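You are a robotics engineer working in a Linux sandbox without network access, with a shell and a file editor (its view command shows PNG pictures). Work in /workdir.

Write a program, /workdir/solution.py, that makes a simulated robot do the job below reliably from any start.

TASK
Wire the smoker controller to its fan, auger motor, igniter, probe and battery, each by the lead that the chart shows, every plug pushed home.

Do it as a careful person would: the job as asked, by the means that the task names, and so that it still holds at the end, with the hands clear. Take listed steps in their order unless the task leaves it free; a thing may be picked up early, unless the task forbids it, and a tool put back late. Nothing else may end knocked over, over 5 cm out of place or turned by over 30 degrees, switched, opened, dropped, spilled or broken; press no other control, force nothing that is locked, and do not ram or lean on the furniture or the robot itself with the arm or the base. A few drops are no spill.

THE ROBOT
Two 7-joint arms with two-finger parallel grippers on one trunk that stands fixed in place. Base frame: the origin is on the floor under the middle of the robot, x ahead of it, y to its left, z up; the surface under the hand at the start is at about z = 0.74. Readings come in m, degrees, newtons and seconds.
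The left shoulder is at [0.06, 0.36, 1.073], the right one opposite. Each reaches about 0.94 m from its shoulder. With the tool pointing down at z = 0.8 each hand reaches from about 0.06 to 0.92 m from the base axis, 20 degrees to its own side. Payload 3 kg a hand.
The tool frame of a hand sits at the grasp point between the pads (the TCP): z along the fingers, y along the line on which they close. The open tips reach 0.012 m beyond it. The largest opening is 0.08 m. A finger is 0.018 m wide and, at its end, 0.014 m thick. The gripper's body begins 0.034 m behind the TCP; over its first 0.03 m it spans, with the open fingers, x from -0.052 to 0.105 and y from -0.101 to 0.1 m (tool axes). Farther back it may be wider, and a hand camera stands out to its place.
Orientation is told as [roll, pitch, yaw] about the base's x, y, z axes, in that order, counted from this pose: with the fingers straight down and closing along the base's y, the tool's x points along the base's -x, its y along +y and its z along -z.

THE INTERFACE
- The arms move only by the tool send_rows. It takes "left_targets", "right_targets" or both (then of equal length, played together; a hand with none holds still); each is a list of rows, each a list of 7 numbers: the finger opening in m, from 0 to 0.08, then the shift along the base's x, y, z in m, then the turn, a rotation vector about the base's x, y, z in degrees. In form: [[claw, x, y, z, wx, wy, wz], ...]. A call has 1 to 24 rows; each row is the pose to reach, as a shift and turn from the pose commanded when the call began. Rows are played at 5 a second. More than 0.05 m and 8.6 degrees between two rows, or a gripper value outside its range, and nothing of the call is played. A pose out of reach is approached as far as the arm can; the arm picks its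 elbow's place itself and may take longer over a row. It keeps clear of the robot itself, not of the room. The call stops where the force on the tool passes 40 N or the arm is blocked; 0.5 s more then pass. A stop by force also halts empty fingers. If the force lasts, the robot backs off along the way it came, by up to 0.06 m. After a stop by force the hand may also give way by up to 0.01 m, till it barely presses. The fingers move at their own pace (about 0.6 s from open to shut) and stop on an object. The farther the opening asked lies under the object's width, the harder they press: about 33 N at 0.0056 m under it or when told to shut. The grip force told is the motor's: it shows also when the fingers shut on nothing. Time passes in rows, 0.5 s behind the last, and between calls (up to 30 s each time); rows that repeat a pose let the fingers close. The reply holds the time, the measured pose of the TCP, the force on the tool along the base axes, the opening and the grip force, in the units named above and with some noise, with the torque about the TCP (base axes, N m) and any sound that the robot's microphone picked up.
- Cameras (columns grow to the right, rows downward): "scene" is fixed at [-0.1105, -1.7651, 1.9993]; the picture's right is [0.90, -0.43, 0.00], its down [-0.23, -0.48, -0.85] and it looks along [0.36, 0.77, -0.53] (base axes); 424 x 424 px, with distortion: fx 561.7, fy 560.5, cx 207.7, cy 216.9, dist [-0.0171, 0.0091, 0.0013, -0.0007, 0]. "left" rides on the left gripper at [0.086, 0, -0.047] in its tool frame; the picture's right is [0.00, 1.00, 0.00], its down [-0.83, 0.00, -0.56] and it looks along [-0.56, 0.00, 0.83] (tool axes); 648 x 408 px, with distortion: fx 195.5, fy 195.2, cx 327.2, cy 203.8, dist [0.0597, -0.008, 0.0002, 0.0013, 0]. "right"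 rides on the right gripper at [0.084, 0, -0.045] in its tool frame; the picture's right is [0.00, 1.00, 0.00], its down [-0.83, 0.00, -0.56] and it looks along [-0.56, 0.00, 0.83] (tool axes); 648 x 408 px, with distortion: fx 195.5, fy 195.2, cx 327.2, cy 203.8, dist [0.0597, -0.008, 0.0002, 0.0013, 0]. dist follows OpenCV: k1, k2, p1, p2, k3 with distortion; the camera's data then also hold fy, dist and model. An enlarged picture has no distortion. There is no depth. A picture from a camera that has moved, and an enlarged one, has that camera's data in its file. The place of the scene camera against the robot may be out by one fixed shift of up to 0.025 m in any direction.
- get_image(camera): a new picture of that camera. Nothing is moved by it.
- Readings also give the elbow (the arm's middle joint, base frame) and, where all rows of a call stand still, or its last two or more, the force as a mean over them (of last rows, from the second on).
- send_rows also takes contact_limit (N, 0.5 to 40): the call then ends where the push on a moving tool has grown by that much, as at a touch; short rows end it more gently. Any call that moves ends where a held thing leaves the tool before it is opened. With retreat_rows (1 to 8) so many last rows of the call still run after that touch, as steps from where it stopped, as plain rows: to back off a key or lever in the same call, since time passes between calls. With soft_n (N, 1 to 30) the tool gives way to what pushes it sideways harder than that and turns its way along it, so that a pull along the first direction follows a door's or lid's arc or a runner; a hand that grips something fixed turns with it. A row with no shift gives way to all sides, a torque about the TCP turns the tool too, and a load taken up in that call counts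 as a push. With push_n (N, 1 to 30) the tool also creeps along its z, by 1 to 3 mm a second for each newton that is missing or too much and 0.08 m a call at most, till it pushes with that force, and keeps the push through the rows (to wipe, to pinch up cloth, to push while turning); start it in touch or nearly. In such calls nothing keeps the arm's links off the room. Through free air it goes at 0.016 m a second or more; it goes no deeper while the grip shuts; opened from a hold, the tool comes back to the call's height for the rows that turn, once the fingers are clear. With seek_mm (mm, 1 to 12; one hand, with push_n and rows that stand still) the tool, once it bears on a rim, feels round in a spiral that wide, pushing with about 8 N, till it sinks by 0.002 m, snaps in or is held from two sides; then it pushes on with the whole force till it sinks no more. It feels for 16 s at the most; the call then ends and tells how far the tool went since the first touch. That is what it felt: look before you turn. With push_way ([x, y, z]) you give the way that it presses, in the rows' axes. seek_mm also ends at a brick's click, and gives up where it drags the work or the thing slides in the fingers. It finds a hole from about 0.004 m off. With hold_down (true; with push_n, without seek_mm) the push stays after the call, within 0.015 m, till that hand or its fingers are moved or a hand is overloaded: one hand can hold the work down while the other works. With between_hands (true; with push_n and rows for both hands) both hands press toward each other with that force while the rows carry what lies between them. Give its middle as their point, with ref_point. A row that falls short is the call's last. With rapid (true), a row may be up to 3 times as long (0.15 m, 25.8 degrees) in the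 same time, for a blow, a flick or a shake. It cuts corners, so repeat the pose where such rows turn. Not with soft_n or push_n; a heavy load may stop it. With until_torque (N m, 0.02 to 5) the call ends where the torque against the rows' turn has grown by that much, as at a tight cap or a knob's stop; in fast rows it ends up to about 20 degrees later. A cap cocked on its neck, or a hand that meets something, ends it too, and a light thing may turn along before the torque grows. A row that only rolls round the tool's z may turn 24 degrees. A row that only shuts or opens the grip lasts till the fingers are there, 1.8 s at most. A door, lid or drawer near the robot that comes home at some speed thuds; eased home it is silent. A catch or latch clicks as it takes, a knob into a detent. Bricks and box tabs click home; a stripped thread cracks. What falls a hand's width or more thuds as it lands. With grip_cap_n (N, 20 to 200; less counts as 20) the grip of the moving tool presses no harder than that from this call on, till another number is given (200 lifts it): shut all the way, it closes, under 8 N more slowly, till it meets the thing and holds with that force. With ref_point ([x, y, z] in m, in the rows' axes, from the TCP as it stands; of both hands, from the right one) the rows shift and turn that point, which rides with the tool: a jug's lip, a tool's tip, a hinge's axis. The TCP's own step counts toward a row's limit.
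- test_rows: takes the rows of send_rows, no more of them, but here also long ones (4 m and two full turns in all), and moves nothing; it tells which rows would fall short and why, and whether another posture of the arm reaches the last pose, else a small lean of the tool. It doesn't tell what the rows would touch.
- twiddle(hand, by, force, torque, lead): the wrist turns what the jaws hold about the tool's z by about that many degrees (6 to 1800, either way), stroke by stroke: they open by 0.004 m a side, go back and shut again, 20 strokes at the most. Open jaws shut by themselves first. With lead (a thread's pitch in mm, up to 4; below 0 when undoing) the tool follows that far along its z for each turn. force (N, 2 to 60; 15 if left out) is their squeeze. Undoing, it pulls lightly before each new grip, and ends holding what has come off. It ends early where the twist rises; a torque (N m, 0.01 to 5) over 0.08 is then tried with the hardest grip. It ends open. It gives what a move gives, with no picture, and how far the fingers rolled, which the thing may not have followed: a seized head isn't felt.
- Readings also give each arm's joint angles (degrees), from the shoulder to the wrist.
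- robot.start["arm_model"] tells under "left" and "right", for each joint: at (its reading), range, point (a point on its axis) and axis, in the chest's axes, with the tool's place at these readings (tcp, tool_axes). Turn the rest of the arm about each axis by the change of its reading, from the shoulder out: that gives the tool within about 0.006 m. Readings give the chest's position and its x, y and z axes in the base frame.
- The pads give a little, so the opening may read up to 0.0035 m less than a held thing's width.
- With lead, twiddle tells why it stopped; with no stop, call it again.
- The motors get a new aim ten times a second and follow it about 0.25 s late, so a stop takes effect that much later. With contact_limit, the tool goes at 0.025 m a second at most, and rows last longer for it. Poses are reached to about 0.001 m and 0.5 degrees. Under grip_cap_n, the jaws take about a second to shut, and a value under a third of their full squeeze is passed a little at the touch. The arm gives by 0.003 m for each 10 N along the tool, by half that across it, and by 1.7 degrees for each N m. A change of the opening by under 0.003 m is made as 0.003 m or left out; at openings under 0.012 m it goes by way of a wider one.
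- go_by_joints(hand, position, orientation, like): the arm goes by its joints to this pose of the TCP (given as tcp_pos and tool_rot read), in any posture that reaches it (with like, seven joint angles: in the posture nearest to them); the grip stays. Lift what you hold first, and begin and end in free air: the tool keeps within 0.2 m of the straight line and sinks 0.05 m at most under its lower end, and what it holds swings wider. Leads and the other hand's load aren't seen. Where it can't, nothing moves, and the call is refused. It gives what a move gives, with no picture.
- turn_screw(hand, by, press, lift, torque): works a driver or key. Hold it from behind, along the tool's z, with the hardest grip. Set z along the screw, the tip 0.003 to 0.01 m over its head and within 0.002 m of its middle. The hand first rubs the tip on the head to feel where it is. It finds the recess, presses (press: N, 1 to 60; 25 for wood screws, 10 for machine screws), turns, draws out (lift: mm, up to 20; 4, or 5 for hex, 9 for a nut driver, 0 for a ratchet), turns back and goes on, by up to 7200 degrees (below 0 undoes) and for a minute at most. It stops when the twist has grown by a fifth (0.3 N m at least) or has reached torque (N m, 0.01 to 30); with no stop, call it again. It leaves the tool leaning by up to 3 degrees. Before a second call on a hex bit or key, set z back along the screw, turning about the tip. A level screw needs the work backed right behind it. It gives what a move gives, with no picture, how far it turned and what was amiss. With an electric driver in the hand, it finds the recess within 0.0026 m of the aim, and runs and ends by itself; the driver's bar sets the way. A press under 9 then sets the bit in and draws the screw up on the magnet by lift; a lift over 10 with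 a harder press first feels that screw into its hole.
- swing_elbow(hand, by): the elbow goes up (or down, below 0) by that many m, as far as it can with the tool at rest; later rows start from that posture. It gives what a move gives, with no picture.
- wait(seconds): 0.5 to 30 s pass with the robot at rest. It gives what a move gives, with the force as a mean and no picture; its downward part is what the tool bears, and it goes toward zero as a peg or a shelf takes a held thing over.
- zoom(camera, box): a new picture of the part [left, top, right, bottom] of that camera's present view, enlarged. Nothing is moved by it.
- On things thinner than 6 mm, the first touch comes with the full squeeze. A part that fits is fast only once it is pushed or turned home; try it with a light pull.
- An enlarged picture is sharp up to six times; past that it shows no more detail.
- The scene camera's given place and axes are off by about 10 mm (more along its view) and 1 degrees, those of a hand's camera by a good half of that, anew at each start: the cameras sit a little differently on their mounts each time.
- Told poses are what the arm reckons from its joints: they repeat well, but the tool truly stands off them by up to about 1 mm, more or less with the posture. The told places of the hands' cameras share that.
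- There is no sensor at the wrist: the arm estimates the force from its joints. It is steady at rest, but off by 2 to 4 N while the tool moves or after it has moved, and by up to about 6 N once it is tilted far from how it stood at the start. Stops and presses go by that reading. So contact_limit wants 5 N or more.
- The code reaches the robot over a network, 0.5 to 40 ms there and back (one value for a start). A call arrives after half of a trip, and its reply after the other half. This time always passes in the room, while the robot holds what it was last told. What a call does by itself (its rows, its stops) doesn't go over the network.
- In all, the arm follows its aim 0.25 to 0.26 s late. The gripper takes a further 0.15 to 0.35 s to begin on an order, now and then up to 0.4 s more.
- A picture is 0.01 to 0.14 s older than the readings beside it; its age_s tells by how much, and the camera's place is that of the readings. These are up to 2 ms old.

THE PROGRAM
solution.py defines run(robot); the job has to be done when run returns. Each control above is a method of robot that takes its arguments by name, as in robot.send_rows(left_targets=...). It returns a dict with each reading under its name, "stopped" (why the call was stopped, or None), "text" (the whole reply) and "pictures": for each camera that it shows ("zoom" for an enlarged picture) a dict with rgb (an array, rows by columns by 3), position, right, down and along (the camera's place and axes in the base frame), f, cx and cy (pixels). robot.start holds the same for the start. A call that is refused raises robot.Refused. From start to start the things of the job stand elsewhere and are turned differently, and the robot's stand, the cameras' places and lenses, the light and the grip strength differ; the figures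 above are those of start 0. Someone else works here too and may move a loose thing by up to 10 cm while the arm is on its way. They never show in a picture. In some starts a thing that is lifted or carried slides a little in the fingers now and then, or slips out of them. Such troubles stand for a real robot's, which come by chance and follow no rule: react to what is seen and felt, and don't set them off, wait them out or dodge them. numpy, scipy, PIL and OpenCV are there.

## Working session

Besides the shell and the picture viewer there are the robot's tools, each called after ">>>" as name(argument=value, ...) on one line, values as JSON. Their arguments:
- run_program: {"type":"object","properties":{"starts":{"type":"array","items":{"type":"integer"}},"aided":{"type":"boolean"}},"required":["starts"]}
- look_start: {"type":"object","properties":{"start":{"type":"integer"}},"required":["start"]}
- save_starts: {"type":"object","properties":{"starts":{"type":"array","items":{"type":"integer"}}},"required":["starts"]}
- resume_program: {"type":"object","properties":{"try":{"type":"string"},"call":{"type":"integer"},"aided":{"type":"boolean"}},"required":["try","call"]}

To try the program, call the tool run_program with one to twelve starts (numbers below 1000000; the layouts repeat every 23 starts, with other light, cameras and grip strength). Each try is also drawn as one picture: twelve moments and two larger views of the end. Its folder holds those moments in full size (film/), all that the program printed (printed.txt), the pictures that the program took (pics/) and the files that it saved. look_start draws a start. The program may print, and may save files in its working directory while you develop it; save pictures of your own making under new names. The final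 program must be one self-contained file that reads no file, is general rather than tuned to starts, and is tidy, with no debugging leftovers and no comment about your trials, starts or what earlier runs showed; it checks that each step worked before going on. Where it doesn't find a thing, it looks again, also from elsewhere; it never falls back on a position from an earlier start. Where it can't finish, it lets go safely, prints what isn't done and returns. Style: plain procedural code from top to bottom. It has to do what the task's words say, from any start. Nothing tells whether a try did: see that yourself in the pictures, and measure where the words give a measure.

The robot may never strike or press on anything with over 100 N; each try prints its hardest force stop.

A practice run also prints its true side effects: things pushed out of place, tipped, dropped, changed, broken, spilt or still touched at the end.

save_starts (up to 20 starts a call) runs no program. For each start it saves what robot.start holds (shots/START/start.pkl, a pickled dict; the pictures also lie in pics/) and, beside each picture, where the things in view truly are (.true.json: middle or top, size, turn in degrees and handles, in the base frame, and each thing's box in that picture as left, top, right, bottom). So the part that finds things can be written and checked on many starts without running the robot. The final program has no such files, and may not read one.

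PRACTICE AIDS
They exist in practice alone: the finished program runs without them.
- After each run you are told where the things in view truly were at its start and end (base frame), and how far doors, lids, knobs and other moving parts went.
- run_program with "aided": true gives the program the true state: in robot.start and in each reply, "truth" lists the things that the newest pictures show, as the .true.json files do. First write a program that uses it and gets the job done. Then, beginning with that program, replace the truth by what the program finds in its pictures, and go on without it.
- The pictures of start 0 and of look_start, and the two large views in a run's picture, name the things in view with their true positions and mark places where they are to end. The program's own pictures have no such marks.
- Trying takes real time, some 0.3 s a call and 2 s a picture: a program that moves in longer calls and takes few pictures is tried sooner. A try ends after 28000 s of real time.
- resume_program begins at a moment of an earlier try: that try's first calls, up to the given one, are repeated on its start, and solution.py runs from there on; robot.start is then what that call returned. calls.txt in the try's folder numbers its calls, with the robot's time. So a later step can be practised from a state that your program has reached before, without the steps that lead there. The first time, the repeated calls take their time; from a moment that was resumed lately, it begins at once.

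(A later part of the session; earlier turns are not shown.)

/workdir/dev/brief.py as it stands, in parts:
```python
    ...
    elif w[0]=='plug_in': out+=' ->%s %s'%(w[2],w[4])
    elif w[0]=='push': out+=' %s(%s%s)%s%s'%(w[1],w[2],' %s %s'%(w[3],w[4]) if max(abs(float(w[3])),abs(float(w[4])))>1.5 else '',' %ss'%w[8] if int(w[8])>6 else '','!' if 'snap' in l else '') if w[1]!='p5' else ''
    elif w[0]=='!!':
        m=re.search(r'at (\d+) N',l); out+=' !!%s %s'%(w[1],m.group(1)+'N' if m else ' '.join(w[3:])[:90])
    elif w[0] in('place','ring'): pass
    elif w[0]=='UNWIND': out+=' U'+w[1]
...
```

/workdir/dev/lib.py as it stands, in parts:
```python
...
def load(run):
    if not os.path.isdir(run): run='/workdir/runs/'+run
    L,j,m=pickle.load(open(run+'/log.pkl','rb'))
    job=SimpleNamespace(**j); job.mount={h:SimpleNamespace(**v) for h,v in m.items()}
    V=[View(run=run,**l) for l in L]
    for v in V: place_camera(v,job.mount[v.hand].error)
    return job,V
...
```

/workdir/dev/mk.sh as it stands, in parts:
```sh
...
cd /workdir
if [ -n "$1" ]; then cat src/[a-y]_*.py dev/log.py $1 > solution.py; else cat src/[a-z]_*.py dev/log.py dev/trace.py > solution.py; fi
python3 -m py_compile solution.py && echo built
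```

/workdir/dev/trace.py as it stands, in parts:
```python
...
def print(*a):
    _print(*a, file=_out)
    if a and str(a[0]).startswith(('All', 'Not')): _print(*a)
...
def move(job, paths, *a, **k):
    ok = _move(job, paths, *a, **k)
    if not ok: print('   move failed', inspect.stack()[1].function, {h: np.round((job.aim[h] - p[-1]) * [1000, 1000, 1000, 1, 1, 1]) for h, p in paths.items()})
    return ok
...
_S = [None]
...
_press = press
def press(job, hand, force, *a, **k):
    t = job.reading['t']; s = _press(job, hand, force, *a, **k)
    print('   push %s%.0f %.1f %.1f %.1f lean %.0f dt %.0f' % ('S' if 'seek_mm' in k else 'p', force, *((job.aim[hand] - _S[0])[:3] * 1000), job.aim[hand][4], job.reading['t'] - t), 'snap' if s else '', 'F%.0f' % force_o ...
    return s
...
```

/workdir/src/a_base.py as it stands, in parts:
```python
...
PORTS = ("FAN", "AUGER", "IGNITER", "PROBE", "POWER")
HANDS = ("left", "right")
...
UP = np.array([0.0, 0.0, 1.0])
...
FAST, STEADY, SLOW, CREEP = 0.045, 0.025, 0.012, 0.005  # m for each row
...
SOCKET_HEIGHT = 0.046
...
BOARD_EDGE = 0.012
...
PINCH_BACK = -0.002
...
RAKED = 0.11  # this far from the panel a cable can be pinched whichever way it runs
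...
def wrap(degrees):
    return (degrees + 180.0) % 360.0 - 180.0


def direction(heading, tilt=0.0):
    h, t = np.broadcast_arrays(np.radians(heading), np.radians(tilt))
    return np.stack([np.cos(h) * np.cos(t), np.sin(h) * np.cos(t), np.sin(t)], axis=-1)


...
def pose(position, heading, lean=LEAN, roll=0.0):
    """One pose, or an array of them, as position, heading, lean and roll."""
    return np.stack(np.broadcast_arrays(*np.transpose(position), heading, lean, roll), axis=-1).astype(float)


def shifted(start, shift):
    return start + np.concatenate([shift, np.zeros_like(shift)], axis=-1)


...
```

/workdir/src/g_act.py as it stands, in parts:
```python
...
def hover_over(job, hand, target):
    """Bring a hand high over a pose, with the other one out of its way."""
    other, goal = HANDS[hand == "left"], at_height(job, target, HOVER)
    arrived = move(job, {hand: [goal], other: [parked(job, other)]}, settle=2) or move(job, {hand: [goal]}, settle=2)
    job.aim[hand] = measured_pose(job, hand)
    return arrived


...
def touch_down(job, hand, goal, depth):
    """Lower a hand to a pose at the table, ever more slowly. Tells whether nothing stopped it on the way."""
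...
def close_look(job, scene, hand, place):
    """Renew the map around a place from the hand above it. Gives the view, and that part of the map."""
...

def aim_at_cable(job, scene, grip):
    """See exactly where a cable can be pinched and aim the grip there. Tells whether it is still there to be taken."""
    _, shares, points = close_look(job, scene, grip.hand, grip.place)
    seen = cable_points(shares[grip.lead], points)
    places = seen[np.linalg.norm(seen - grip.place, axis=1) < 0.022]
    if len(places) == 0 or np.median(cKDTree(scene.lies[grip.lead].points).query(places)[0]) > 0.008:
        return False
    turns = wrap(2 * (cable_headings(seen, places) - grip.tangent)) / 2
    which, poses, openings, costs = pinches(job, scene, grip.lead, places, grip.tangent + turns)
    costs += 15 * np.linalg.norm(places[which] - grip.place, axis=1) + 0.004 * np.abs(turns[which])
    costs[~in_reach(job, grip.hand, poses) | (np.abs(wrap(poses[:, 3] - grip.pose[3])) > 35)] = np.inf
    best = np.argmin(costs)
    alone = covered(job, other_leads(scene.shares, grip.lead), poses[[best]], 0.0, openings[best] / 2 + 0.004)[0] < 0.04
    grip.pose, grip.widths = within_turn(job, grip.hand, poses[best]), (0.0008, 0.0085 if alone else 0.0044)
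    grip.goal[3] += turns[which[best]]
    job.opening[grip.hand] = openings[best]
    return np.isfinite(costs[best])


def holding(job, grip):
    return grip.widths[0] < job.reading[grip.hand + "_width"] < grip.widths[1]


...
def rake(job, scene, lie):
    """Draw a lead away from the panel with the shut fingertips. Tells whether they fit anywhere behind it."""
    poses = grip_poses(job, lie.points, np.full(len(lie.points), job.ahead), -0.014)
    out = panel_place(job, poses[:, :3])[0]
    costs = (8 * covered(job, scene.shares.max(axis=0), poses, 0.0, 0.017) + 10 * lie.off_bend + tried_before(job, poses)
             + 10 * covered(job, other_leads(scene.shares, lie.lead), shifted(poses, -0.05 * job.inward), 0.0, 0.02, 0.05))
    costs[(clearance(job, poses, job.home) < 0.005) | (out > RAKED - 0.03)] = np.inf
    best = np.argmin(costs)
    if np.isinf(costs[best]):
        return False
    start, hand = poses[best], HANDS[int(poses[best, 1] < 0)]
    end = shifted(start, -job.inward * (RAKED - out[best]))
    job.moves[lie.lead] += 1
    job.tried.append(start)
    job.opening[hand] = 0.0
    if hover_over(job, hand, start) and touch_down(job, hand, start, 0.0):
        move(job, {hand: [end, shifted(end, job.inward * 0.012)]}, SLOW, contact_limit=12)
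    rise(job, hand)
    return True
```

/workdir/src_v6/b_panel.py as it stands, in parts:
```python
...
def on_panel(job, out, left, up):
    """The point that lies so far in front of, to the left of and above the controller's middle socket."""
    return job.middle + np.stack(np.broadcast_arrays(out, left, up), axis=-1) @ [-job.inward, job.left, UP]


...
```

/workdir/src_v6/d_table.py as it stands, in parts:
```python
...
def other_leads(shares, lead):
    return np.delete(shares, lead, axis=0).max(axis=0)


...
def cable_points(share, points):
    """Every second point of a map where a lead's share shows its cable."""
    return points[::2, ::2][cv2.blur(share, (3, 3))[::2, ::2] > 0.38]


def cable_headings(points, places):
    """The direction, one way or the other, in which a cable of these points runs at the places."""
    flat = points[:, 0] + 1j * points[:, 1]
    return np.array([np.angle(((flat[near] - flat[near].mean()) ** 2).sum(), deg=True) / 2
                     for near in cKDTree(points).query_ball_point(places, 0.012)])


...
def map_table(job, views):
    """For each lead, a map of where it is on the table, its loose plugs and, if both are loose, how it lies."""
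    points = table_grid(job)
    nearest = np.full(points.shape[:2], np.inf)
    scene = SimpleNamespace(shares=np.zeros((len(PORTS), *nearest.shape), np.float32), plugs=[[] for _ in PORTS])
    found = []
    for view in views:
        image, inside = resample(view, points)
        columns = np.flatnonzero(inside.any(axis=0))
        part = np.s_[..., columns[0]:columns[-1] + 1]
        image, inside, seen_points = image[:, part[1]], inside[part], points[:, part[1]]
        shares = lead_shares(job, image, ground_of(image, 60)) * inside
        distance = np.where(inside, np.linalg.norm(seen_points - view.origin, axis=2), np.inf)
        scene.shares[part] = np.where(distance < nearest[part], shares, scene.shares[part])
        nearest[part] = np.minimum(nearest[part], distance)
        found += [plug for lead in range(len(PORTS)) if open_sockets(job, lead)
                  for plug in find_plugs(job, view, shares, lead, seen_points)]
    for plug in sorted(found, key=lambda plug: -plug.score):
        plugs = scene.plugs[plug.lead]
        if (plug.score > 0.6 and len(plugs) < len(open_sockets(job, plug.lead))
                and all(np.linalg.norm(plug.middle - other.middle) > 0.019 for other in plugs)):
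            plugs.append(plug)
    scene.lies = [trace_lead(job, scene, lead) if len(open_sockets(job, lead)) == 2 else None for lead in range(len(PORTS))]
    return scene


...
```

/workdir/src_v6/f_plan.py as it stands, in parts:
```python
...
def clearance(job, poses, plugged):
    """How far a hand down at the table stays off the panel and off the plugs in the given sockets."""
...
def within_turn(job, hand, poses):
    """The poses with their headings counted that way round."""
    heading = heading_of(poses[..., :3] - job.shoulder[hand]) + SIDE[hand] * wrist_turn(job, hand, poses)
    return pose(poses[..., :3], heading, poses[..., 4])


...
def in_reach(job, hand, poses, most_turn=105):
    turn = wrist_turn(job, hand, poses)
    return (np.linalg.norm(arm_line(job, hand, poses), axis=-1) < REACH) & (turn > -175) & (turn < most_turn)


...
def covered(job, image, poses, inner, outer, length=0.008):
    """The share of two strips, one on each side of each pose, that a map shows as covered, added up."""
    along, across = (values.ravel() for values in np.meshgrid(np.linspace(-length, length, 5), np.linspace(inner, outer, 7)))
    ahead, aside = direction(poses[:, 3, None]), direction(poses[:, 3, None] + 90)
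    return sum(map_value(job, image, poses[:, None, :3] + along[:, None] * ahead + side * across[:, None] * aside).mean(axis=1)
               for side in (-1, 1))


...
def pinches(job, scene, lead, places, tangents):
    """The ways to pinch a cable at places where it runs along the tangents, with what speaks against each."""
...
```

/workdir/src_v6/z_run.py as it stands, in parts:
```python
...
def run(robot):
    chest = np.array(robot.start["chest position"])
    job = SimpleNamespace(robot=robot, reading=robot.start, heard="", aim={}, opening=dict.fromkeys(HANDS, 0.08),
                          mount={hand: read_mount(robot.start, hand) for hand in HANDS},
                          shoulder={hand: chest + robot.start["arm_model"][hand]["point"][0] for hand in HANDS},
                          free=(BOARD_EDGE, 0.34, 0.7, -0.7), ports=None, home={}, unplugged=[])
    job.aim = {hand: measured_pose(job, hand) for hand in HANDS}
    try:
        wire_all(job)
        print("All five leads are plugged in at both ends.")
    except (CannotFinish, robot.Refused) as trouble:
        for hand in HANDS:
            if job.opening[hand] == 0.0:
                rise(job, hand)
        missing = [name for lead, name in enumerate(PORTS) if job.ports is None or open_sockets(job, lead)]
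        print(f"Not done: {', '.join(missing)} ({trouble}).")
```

View /workdir/tmp/m1.png

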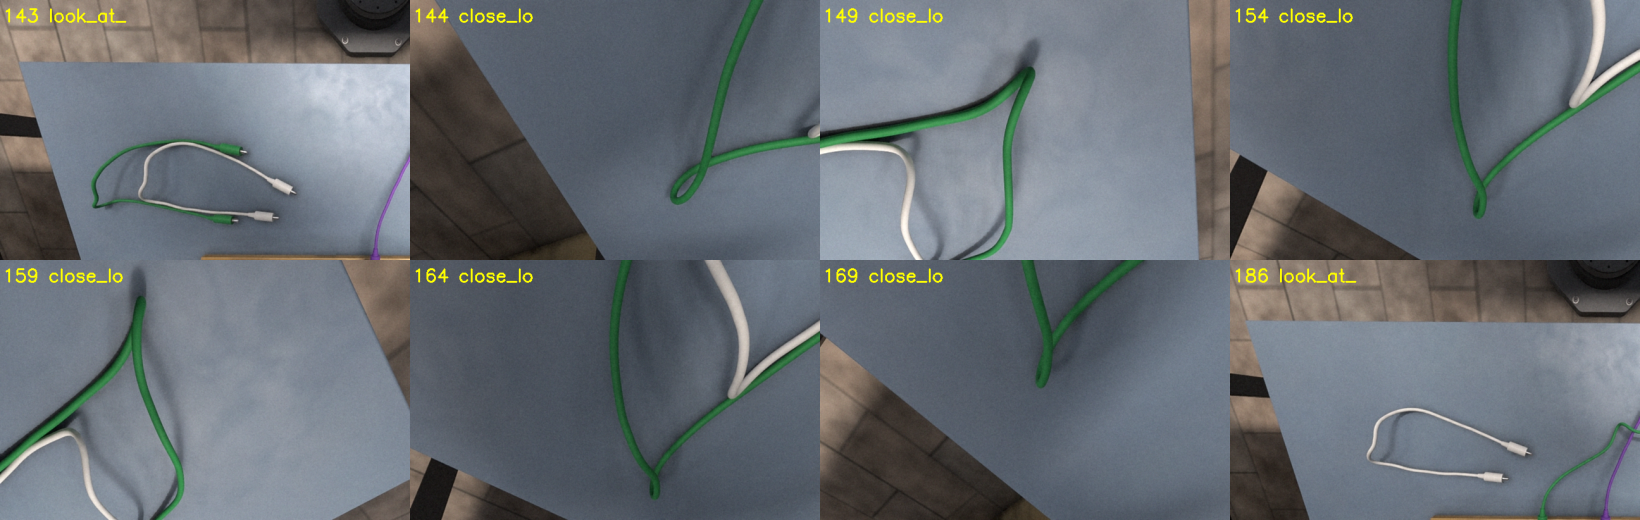

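```bash
cd /workdir && for r in 021 030; do python3 - $r <<'EOF'
import sys,glob
tot=rej=empty=0; per=[]
for f in sorted(glob.glob('/workdir/runs/%s_*/trace.txt'%sys.argv[1])):
    L=open(f).read().splitlines(); k=0
    for i,l in enumerate(L):
        if l.startswith(' take') and 'cable' in l:
            tot+=1; blk=[]
            for m in L[i+1:]:
                if m.startswith('SURVEY'): break
                blk.append(m)
            t='\n'.join(blk)
            if '-> None' in t:
                if 'shut' in t: empty+=1
                else: rej+=1; k+=1
    per.append(k)
print(sys.argv[1],'cable takes',tot,'rejected',rej,'empty',empty,per)
EOF
done; python3 dev/slack.py 021 | tail -5; python3 dev/slack.py 030 | tail -5; diff <(sed -n '/^def carry/,/^def put_down/p;/^def move_lead/,$p' src_v5/g_act.py) <(sed -n '/^def carry/,/^def put_down/p;/^def move_lead/,/^def rake/p' src/g_act.py); cat dev/slack.py
```

```text
021 cable takes 158 rejected 17 empty 4 [0, 0, 0, 3, 0, 14, 0, 0, 0, 0, 0, 0]
030 cable takes 163 rejected 17 empty 3 [0, 0, 0, 0, 0, 0, 9, 0, 2, 2, 4, 0]
dist 0 0.19 [35, 42, 45, 61, 84]
dist 0.19 0.196 [23, 23, 25, 26, 26, 31, 33, 37, 42, 43, 45, 59, 60, 63, 66, 72, 72, 82, 104, 145]
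dist 0.196 0.2 [24, 28, 39, 41, 42, 43, 45, 47, 49, 50, 50, 51, 58, 59, 61, 62, 64, 65, 69, 76, 90]
dist 0.2 0.203 [23, 23, 28, 33, 34, 36, 36, 39, 41, 42, 42, 43, 43, 45, 46, 47, 47, 49, 49, 50, 52, 53, 53, 53, 58, 60]
dist 0.203 0.3 [24, 25, 33, 36, 40, 42, 42, 42, 43, 46, 47, 48, 48, 51, 54, 54, 54, 57, 64, 72, 109]
dist 0 0.19 [28, 53, 54, 58, 63, 65, 70, 110]
dist 0.19 0.196 [36, 37, 52, 54, 55, 56, 74, 74, 78]
dist 0.196 0.2 [26, 36, 39, 44, 44, 46, 47, 47, 48, 51, 53, 53, 53, 54, 57, 59, 61, 63, 65, 66, 67, 73, 76, 80]
dist 0.2 0.203 [25, 31, 37, 37, 38, 39, 39, 40, 40, 41, 43, 47, 47, 47, 48, 48, 49, 49, 50, 51, 52, 53, 53, 54, 54, 55, 57, 57, 58, 59, 60, 61]
dist 0.203 0.3 [22, 23, 30, 35, 37, 38, 39, 43, 44, 45, 45, 46, 47, 48, 48, 48, 49, 49, 49, 50, 52, 55, 60, 61, 63]
2,3c2,7
<     """Take what is held through the waypoints, kept within reach and off the panel. Tells whether it still holds."""
<     steps = np.array(steps_through(job.aim[grip.hand], waypoints, speed))
---
>     """Take what is held through the waypoints, within reach and off the panel. Tells whether it still holds.
> 
>     The way is smoothed over one second, the time in which a hanging lead swings to and fro, so that it hardly swings.
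>     """
>     steps = [job.aim[grip.hand]] * 2 + steps_through(job.aim[grip.hand], [*waypoints, *[waypoints[-1]] * 2], speed)
>     steps = ndimage.uniform_filter1d(np.array(steps), 5, axis=0, mode="nearest")
21c25
<                for along, up in ((0.92, 0.95), (0.55, 0.68), (0.2, 0.32), (0.0, 0.1))]
---
>                for along, up in ((0.8, 0.94), (0.5, 0.68), (0.22, 0.36), (0.03, 0.08))]
25c29
<     elif carry(job, grip, [at_height(job, shifted(grip.goal, legs), top)], 0.035) and carry(job, grip, descent):
---
>     elif carry(job, grip, [at_height(job, shifted(grip.goal, legs * 1.15), top)], FAST) and carry(job, grip, descent):
29,30c33
<         _, shares, points = close_look(job, scene, grip.hand, grip.goal[:3])
<         if (np.linalg.norm(cable_points(shares[grip.lead], points) - grip.goal[:3], axis=1) < 0.03).sum() > 8:
---
>         if left_behind(job, scene, grip):
36a40
> def rake(job, scene, lie):
# slack.py PREFIX : distance of the plugs from the laid pinch, along the planned line
import sys,re,glob,numpy as np
rows=[]
for f in sorted(glob.glob('/workdir/runs/%s_*/trace.txt'%sys.argv[1])):
    L=open(f).read().splitlines(); cur=None
    for l in L:
        if l.startswith(' take') and 'cable' in l:
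            w=l.split(); m=re.search(r'\(([\d.]+) ([+-][\d.]+) h(-?\d+)\)',l); cur=[w[2],float(w[5][2:]),float(m.group(2)),w[3][0]]
        elif l.startswith('   place') and cur:
            m=re.search(r'\(([\d.]+) ([+-][\d.]+) h(-?\d+)\) hand (-?\d+)',l); cur+=list(map(float,m.groups()))
        elif '-> None' in l or 'failed' in l: cur=None
        elif l.startswith('SURVEY') and cur:
            P=np.array([list(map(float,m)) for m in re.findall(cur[0][0]+r'\(([\d.]+) ([+-][\d.]+) h(-?\d+)\)',l)])
            o,a,h,hh=cur[4:8]
            if len(P)==2 and cur[1]>=0.215:
                d=-(P[:,0]-o)*np.cos(np.radians(h))+(P[:,1]-a)*np.sin(np.radians(h))
                travel=(a+0.225*np.sin(np.radians(h))-cur[2])*-np.sign(np.sin(np.radians(h)))
                rows.append((travel,d.min(),d.max(),np.linalg.norm(P[0,:2]-P[1,:2]),f.split('/')[3][4:],cur[0][0],l.split()[1]))
            cur=None
rows.sort()
R=np.array([r[:4] for r in rows])
print('min',np.percentile(R[:,1]*1000,[0,5,10,25,50,75,95,100]).round(),'max',np.percentile(R[:,2]*1000,[0,5,10,25,50,75,95,100]).round())
for lo,hi in((-9,-0.3),(-0.3,-0.1),(-0.1,0.1),(0.1,0.3),(0.3,9)):
    m=(R[:,0]>=lo)&(R[:,0]<hi); print(lo,hi,m.sum(),np.round(np.sort(R[m,1])*1000).astype(int).tolist(),'gap %.0f'%np.median(R[m,3]*1000) if m.any() else '')
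d=(R[:,1]+R[:,2])/2
for lo,hi in((0,0.19),(0.19,0.196),(0.196,0.2),(0.2,0.203),(0.203,0.3)):
    m=(d>=lo)&(d<hi); print('dist',lo,hi,np.round(np.sort(R[m,3])*1000).astype(int).tolist())
```

```bash
cd /workdir && cat dev/lib.py dev/dry.py dev/log.py
```

```text
import pickle,glob,sys,os
exec(''.join(open(f).read() for f in sorted(glob.glob('/workdir/src/[a-y]_*.py'))))
sys.path.insert(0,'/workdir/dev')
from mont import mont
np.set_printoptions(precision=4,suppress=True,linewidth=200)
class View(SimpleNamespace):
    @property
    def rgb(self):
        if '_rgb' not in self.__dict__: self._rgb=cv2.imread('%s/v/%03d.png'%(self.run,self.index))[...,::-1].copy()
        return self._rgb
def load(run):
    if not os.path.isdir(run): run='/workdir/runs/'+run
    L,j,m=pickle.load(open(run+'/log.pkl','rb'))
    job=SimpleNamespace(**j); job.mount={h:SimpleNamespace(**v) for h,v in m.items()}
    V=[View(run=run,**l) for l in L]
    for v in V: place_camera(v,job.mount[v.hand].error)
    return job,V
def show(ims,cols=4,w=480,labels=None,flip=False,out='/workdir/tmp/m.png'):
    o=[]
    for k,im in enumerate(ims):
        im=(im[::-1,::-1] if flip else im).copy()
        if labels is not None: cv2.putText(im,str(labels[k]),(4,int(22*im.shape[1]/w)),0,0.6*im.shape[1]/w,(255,255,0),max(1,int(1.5*im.shape[1]/w)))
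        o.append(im)
    mont(o,cols,out,w)
# dry.py RUN a b : what the present planner would do on the logged surveys of a run
exec(open('/workdir/dev/lib.py').read())
exec(open('/workdir/src/z_run.py').read())
import re,time
N=['orange','red','purple','green','white']
def pp(p): o,l,u=panel_place(job,p[:3]); return '(%.3f %+.3f h%.0f)'%(o,l,p[3])
def move_lead(job,scene,g): print('  lift',N[g.lead][0],g.hand[0],pp(g.pose),'->',pp(np.r_[g.goal[:3],g.pointing]),'hand %.0f c%.2f'%(g.goal[3],g.cost),end='')
def take(job,scene,g,aim): print('  plug',g.hand[0],pp(g.pose),'o%.3f'%g.opening,'->',g.socket,'c%.2f'%g.cost,end='')
def hover_over(job,hand,p): print('  rake',hand[0],pp(p),end='')
def rise(*a): pass
def unplug(job,scene,s): print('  unplug',end='')
run=sys.argv[1]; job,V=load(run)
S=[l for l in open('/workdir/runs/%s/trace.txt'%run) if l.startswith('SURVEY')]
for n in eval(sys.argv[2]):
    l=S[n]; v=int(re.search(r' v(\d+)',l).group(1)); job.lead=N.index(l.split()[5]); job.home=dict.fromkeys(eval(re.search(r'home (\[.*?\])',l).group(1)))
    job.unplugged=[]
    job.tried,job.moves,job.misses=[],[0]*5,dict.fromkeys(HANDS,0)
    t=time.time(); scene=map_table(job,V[v:v+4]); print(n,N[job.lead][0],[len(p) for p in scene.plugs],end='')
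    g=plugging_grip(job,scene); print(' d%.2f'%(g.cost if g else np.inf),end='')
    make_room(job,scene) or advance(job,scene,0); print('  %.1fs'%(time.time()-t))


# ======== dev logging
import pickle, os, time
_look = look
LOG = []
def look(job, hand, points):
    view = _look(job, hand, points)
    import inspect
    view.tag = inspect.stack()[1].function
    view.index = len(LOG)
    view.t = job.reading['t']
    os.makedirs('v', exist_ok=True)
    cv2.imwrite('v/%03d.png' % view.index, view.rgb[..., ::-1])
    LOG.append({k: v for k, v in vars(view).items() if k != 'rgb'} | {'aim': job.aim[hand].copy(), 'width': job.reading[hand + '_width']})
    pickle.dump((LOG, {k: v for k, v in vars(job).items() if k not in ('robot', 'reading', 'mount', 'map')},
                 {h: {k: (v if k != 'lens' else {a: b for a, b in v.items() if a != 'rgb'}) for k, v in vars(m).items()} for h, m in job.mount.items()}), open('log.pkl', 'wb'))
    return view
```

```bash
cd /workdir && cat > tmp/tri.py <<'EOF'
exec(open('/workdir/dev/lib.py').read())
import re
from multiprocessing import Pool
N=['orange','red','purple','green','white']
def raised(points, eye, by):
    return points + (eye - points) * (by / (eye[2] - points[..., 2:]))
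def one(run):
    job,V=load(run); L=open(run+'/trace.txt').read().splitlines(); out=[]
    for i,l in enumerate(L):
        if l.startswith('SURVEY'): sv=int(re.search(r' v(\d+)',l).group(1)); job.home=dict.fromkeys(eval(re.search(r'home (\[.*?\])',l).group(1)))
        if l.startswith(' take') and 'cable' in l:
            blk=[]
            for m in L[i+1:]:
                if m.startswith('SURVEY'): break
                blk.append(m)
            t='\n'.join(blk); res='ok' if '-> None' not in t else ('empty' if 'shut' in t else 'rej')
            if res=='ok' and i%4: continue
            v=int(l.split()[-1][1:]); lead=N.index(l.split()[2])
            if v>=len(V) or V[v].tag!='close_look': continue
            o,a,h=map(float,re.search(r'\(([\d.]+) ([+-][\d.]+) h(-?\d+)\)',l).groups())
            scene=map_table(job,V[sv:sv+4]); lie=scene.lies[lead]
            if lie is None: continue
            p=on_panel(job,o,a,0.004-SOCKET_HEIGHT)+PINCH_BACK*direction(h); place=lie.points[np.argmin(np.linalg.norm(lie.points-p,axis=1))]
            globals()['look']=lambda *a: V[v]
            exec(open('/workdir/src/g_act.py').read(),globals())
            view,shares,points=close_look(job,scene,'left',place)
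            seen=cable_points(shares[lead],points)
            if len(seen)==0: out.append((run[-8:],v,res,'nothing')); continue
            eye=min((w.origin for w in V[sv:sv+4]),key=lambda e:np.linalg.norm(e-place))
            known=lie.points[np.linalg.norm(lie.points-place,axis=1)<0.012]
            hs=np.arange(0,0.046,0.003)
            mis=np.array([cKDTree(raised(seen,view.origin,h)).query(raised(known,eye,h))[0].mean() for h in hs])
            k=np.argmin(mis+0.08*hs)
            out.append((run[-8:],v,res,'h=%.0f'%(hs[k]*1000),'mis %.1f'%(mis[k]*1000),' '.join('%.0f'%(m*1000) for m in mis)))
    return out
with Pool(6) as P:
    R=sum(P.map(one,sorted(glob.glob('/workdir/runs/030_*'))+['/workdir/runs/021_start145','/workdir/runs/021_start149']),[])
for r in R:
    if r[2]!='ok' or r[3] not in('h=0','h=3'): print(*r)
print(sum(r[2]=='ok' for r in R),'ok')
EOF
time python3 tmp/tri.py
```

```text
start162 180 empty h=18 mis 0.7 4 3 2 2 1 1 1 1 1 1 1 2 2 2 3 3
start167 108 empty h=21 mis 0.9 4 4 3 3 2 2 1 1 1 1 2 3 4 5 7 8
start171 68 rej h=15 mis 0.9 9 7 6 4 2 1 1 1 3 4 6 8 8 6 4 2
start171 78 ok h=12 mis 1.8 10 7 4 2 2 2 4 5 7 9 11 14 16 18 21 23
start171 144 rej h=27 mis 0.8 27 24 21 18 15 12 8 5 2 1 2 4 6 6 5 5
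start171 149 rej h=27 mis 1.1 22 20 18 15 13 10 6 3 1 1 3 6 9 11 14 17
start171 154 rej h=21 mis 1.1 16 14 11 9 7 4 2 1 1 3 5 7 10 12 14 17
start171 159 rej h=24 mis 1.3 29 25 21 18 14 10 6 3 1 3 6 9 12 15 18 23
start171 164 rej h=15 mis 0.7 9 7 5 3 2 1 1 2 4 6 8 10 12 14 16 18
start171 187 rej h=27 mis 0.8 20 18 15 13 10 8 5 3 1 1 2 5 7 9 10 11
start171 192 rej h=24 mis 0.9 14 12 10 8 6 5 3 2 1 1 3 6 9 11 12 13
start171 197 rej h=18 mis 1.3 10 8 6 5 3 2 1 2 2 3 5 7 9 10 12 14
start171 202 ok h=6 mis 0.8 2 1 1 1 1 2 2 3 4 5 6 7 8 9 10 11
start176 120 rej h=39 mis 1.1 17 16 15 13 12 11 9 8 7 5 4 3 2 1 1 1
start176 125 rej h=33 mis 0.9 16 14 12 11 9 7 5 4 3 2 1 1 1 1 1 2
start176 130 empty h=36 mis 1.4 5 5 5 5 5 4 4 4 3 3 2 2 1 1 1 1
start177 202 rej h=27 mis 1.1 34 30 26 21 17 13 9 5 2 1 4 8 12 15 18 20
start177 207 rej h=21 mis 1.3 22 19 16 13 10 7 4 1 1 4 7 10 13 16 20 23
start182 276 rej h=45 mis 3.0 53 50 46 43 40 36 33 29 26 22 19 15 12 8 5 3
start182 287 rej h=45 mis 1.4 49 46 42 39 35 32 29 25 22 19 15 12 9 5 3 1
start182 310 rej h=30 mis 1.3 23 21 19 17 14 12 9 7 4 2 1 3 5 9 12 16
start182 315 rej h=30 mis 1.1 13 12 11 10 8 7 5 4 3 2 1 1 2 3 5 7
start182 398 ok h=9 mis 0.9 3 2 1 1 1 2 4 6 8 11 13 15 17 20 22 24
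start145 78 rej h=15 mis 0.9 17 13 9 5 2 1 2 4 5 5 4 4 6 10 15 20
start145 83 rej h=12 mis 1.1 12 8 5 2 1 1 2 2 3 4 7 9 12 16 21 26
start145 88 rej h=15 mis 0.7 15 10 6 3 1 1 2 3 3 4 5 7 9 12 16 20
start149 48 rej h=45 mis 16.1 34 33 32 31 30 28 27 26 25 24 22 21 20 19 17 16
start149 53 rej h=45 mis 22.5 32 32 32 31 31 30 30 29 29 28 27 26 25 24 24 23
start149 58 rej h=45 mis 23.5 37 37 37 37 37 36 36 35 34 33 32 31 29 27 25 24
start149 63 rej h=45 mis 15.5 27 27 26 25 24 24 23 22 21 20 20 19 18 17 16 16
start149 68 rej h=0 mis 28.5 28 28 28 28 28 28 27 27 27 27 27 26 26 26 26 26
start149 73 rej h=36 mis 1.4 32 29 26 23 20 18 15 12 9 6 4 2 1 2 4 6
start149 78 rej h=33 mis 1.5 47 43 38 34 29 25 20 16 11 7 4 2 2 5 9 13
start149 83 rej h=36 mis 2.3 47 43 39 35 31 28 24 20 16 12 8 5 2 3 6 10
start149 88 rej h=24 mis 1.9 16 14 12 10 7 5 4 2 2 2 3 5 7 9 11 13
start149 93 rej h=33 mis 2.4 46 42 37 33 28 24 19 15 10 6 4 2 3 4 6 8
start149 104 rej h=0 mis 6.5 6 7 7 7 7 7 7 7 8 8 8 8 8 8 8 9
start149 109 rej h=45 mis 4.6 14 13 13 12 12 11 11 10 9 9 8 7 7 6 5 5
start149 114 rej h=39 mis 2.5 12 11 10 9 8 7 7 6 5 4 4 3 3 2 2 2
start149 119 rej h=0 mis 12.5 12 13 14 14 15 15 16 17 17 18 18 18 18 18 17 17
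31 ok
real	0m51.204s
user	1m18.364s
sys	0m4.035s
```

```bash
cd /workdir && python3 - <<'EOF'
p='src/g_act.py'; s=open(p).read()
a=s.index('def aim_at_cable('); b=s.index('def holding(')
new='''def raised(points, eye, by):
    """Where points truly are that an eye sees on the table, if they stand higher by so much."""
    return points + (eye - points) * by / (eye[2] - points[..., 2:])


def cable_height(scene, grip, view, seen):
    """How high a cable stands, and where, if a close view is to agree with the map. None if it never does."""
    known = scene.lies[grip.lead].points
    known = known[np.linalg.norm(known - grip.place, axis=1) < 0.012]
    eye = min(scene.eyes, key=lambda eye: np.linalg.norm(eye - grip.place))
    heights = np.arange(0.0, 0.05, 0.003)
    misfits = np.array([cKDTree(raised(seen, view.origin, height)).query(raised(known, eye, height))[0].mean()
                        for height in heights])
    best = np.argmin(misfits + 0.1 * heights)
    return (heights[best], raised(grip.place, eye, heights[best])) if misfits[best] < 0.005 else (None, None)


def aim_at_cable(job, scene, grip):
    """See exactly where a cable can be pinched and aim the grip there. Tells whether it is still there to be taken."""
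    view, shares, points = close_look(job, scene, grip.hand, grip.place)
    seen = cable_points(shares[grip.lead], points)
    height, middle = cable_height(scene, grip, view, seen) if len(seen) else (None, None)
    if height is None:
        return False
    gaps = np.linalg.norm(raised(seen, view.origin, height) - middle, axis=1)
    near = gaps < gaps.min() + (0.02 if height < 0.008 else 0.007)
    places = seen[near]
    turns = wrap(2 * (cable_headings(seen, places) - grip.tangent)) / 2
    which, poses, openings, costs = pinches(job, scene, grip.lead, places, grip.tangent + turns)
    others = covered(job, other_leads(scene.shares, grip.lead), poses, 0.0, 0.016)
    poses = shifted(poses, (raised(places, view.origin, height) - places - UP * min(height, 0.006))[which])
    costs += 15 * gaps[near][which] + 0.004 * np.abs(turns[which])
    costs[~in_reach(job, grip.hand, poses) | (clearance(job, poses, job.home) < 0.005)
          | (np.abs(wrap(poses[:, 3] - grip.pose[3])) > 35)] = np.inf
    best = np.argmin(costs)
    grip.pose, grip.widths = within_turn(job, grip.hand, poses[best]), (0.0008, 0.0085 if others[best] < 0.04 else 0.0044)
    grip.goal[3] += turns[which[best]]
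    job.opening[grip.hand] = openings[best]
    return np.isfinite(costs[best])


'''
s=s[:a]+new+s[b:]
s=s.replace('''    if hover_over(job, hand, start) and touch_down(job, hand, start, 0.0):
        move(job, {hand: [end, shifted(end, job.inward * 0.012)]}, SLOW, contact_limit=12)
''','''    if hover_over(job, hand, start) and touch_down(job, hand, start, -0.001):
        move(job, {hand: [end, shifted(end, job.inward * 0.012 + UP * 0.008)]}, SLOW, contact_limit=12)
''').replace("end = shifted(start, -job.inward * (RAKED - out[best]))","end = shifted(start, UP * 0.001 - job.inward * (RAKED - out[best]))")
open(p,'w').write(s)
p='src/d_table.py'; s=open(p).read()
s=s.replace('''    scene = SimpleNamespace(shares=np.zeros((len(PORTS), *nearest.shape), np.float32), plugs=[[] for _ in PORTS])
''','''    scene = SimpleNamespace(shares=np.zeros((len(PORTS), *nearest.shape), np.float32), plugs=[[] for _ in PORTS],
                            eyes=[view.origin for view in views])
''')
open(p,'w').write(s)
p='src/z_run.py'; s=open(p).read()
s=s.replace('''                          free=(BOARD_EDGE, 0.34, 0.7, -0.7), ports=None, home={}, unplugged=[])''','''                          bias={hand: np.array([0.0025, 0.0, 0.0005]) for hand in HANDS},
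                          free=(BOARD_EDGE, 0.34, 0.7, -0.7), ports=None, home={}, unplugged=[])''')
open(p,'w').write(s)
p='dev/trace.py'; s=open(p).read()
s=s.replace('''    t = job.reading['t']; s = _press(job, hand, force, *a, **k)
    print('   push %s%.0f %.1f %.1f %.1f lean %.0f dt %.0f' % ('S' if 'seek_mm' in k else 'p', force,''','''    if force == 15 or 'seek_mm' in k: print('   free %.1f %.1f %.1f' % tuple((job.aim[hand] - _S[0])[:3] * 1000), 'bias', np.round(job.bias[hand] * 1000, 1))
    t = job.reading['t']; s = _press(job, hand, force, *a, **k)
    print('   push %s%.0f %.1f %.1f %.1f lean %.0f dt %.0f' % ('S' if 'seek_mm' in k else 'R' if 'soft_n' in k else 'p', force,''')
s+='''_ch = cable_height
def cable_height(scene, grip, view, seen):
    h, m = _ch(scene, grip, view, seen)
    if h is None or h > 0.004: print('   H%s' % (None if h is None else round(h * 1000)))
    return h, m
'''
open(p,'w').write(s)
p='dev/brief.py'; s=open(p).read()
s=s.replace("if w[1]!='p5' else ''","if w[1]!='p4' else ''").replace("w[0] in('place','ring')","w[0] in('place','ring','free')")
open(p,'w').write(s)
EOF
grep -n "def set_panel" -A14 src/b_panel.py; dev/mk.sh
```

```text
41:def set_panel(job, sockets):
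42-    """The panel's frame from its sockets, of which the controller's are the first five."""
43-    left = np.linalg.svd(sockets[:, :2] - sockets[:, :2].mean(axis=0))[2][0]
44-    job.left = np.r_[left * np.sign(left[1]), 0.0]
45-    job.inward = np.cross(job.left, UP)
46-    job.ahead = heading_of(job.inward)
47-    job.middle = sockets[:5].mean(axis=0)
48-    job.table = job.middle[2] - SOCKET_HEIGHT
49-    job.sockets = sockets
50-
51-
52-def on_panel(job, out, left, up):
53-    """The point that lies so far in front of, to the left of and above the controller's middle socket."""
54-    return job.middle + np.stack(np.broadcast_arrays(out, left, up), axis=-1) @ [-job.inward, job.left, UP]
55-
built
```

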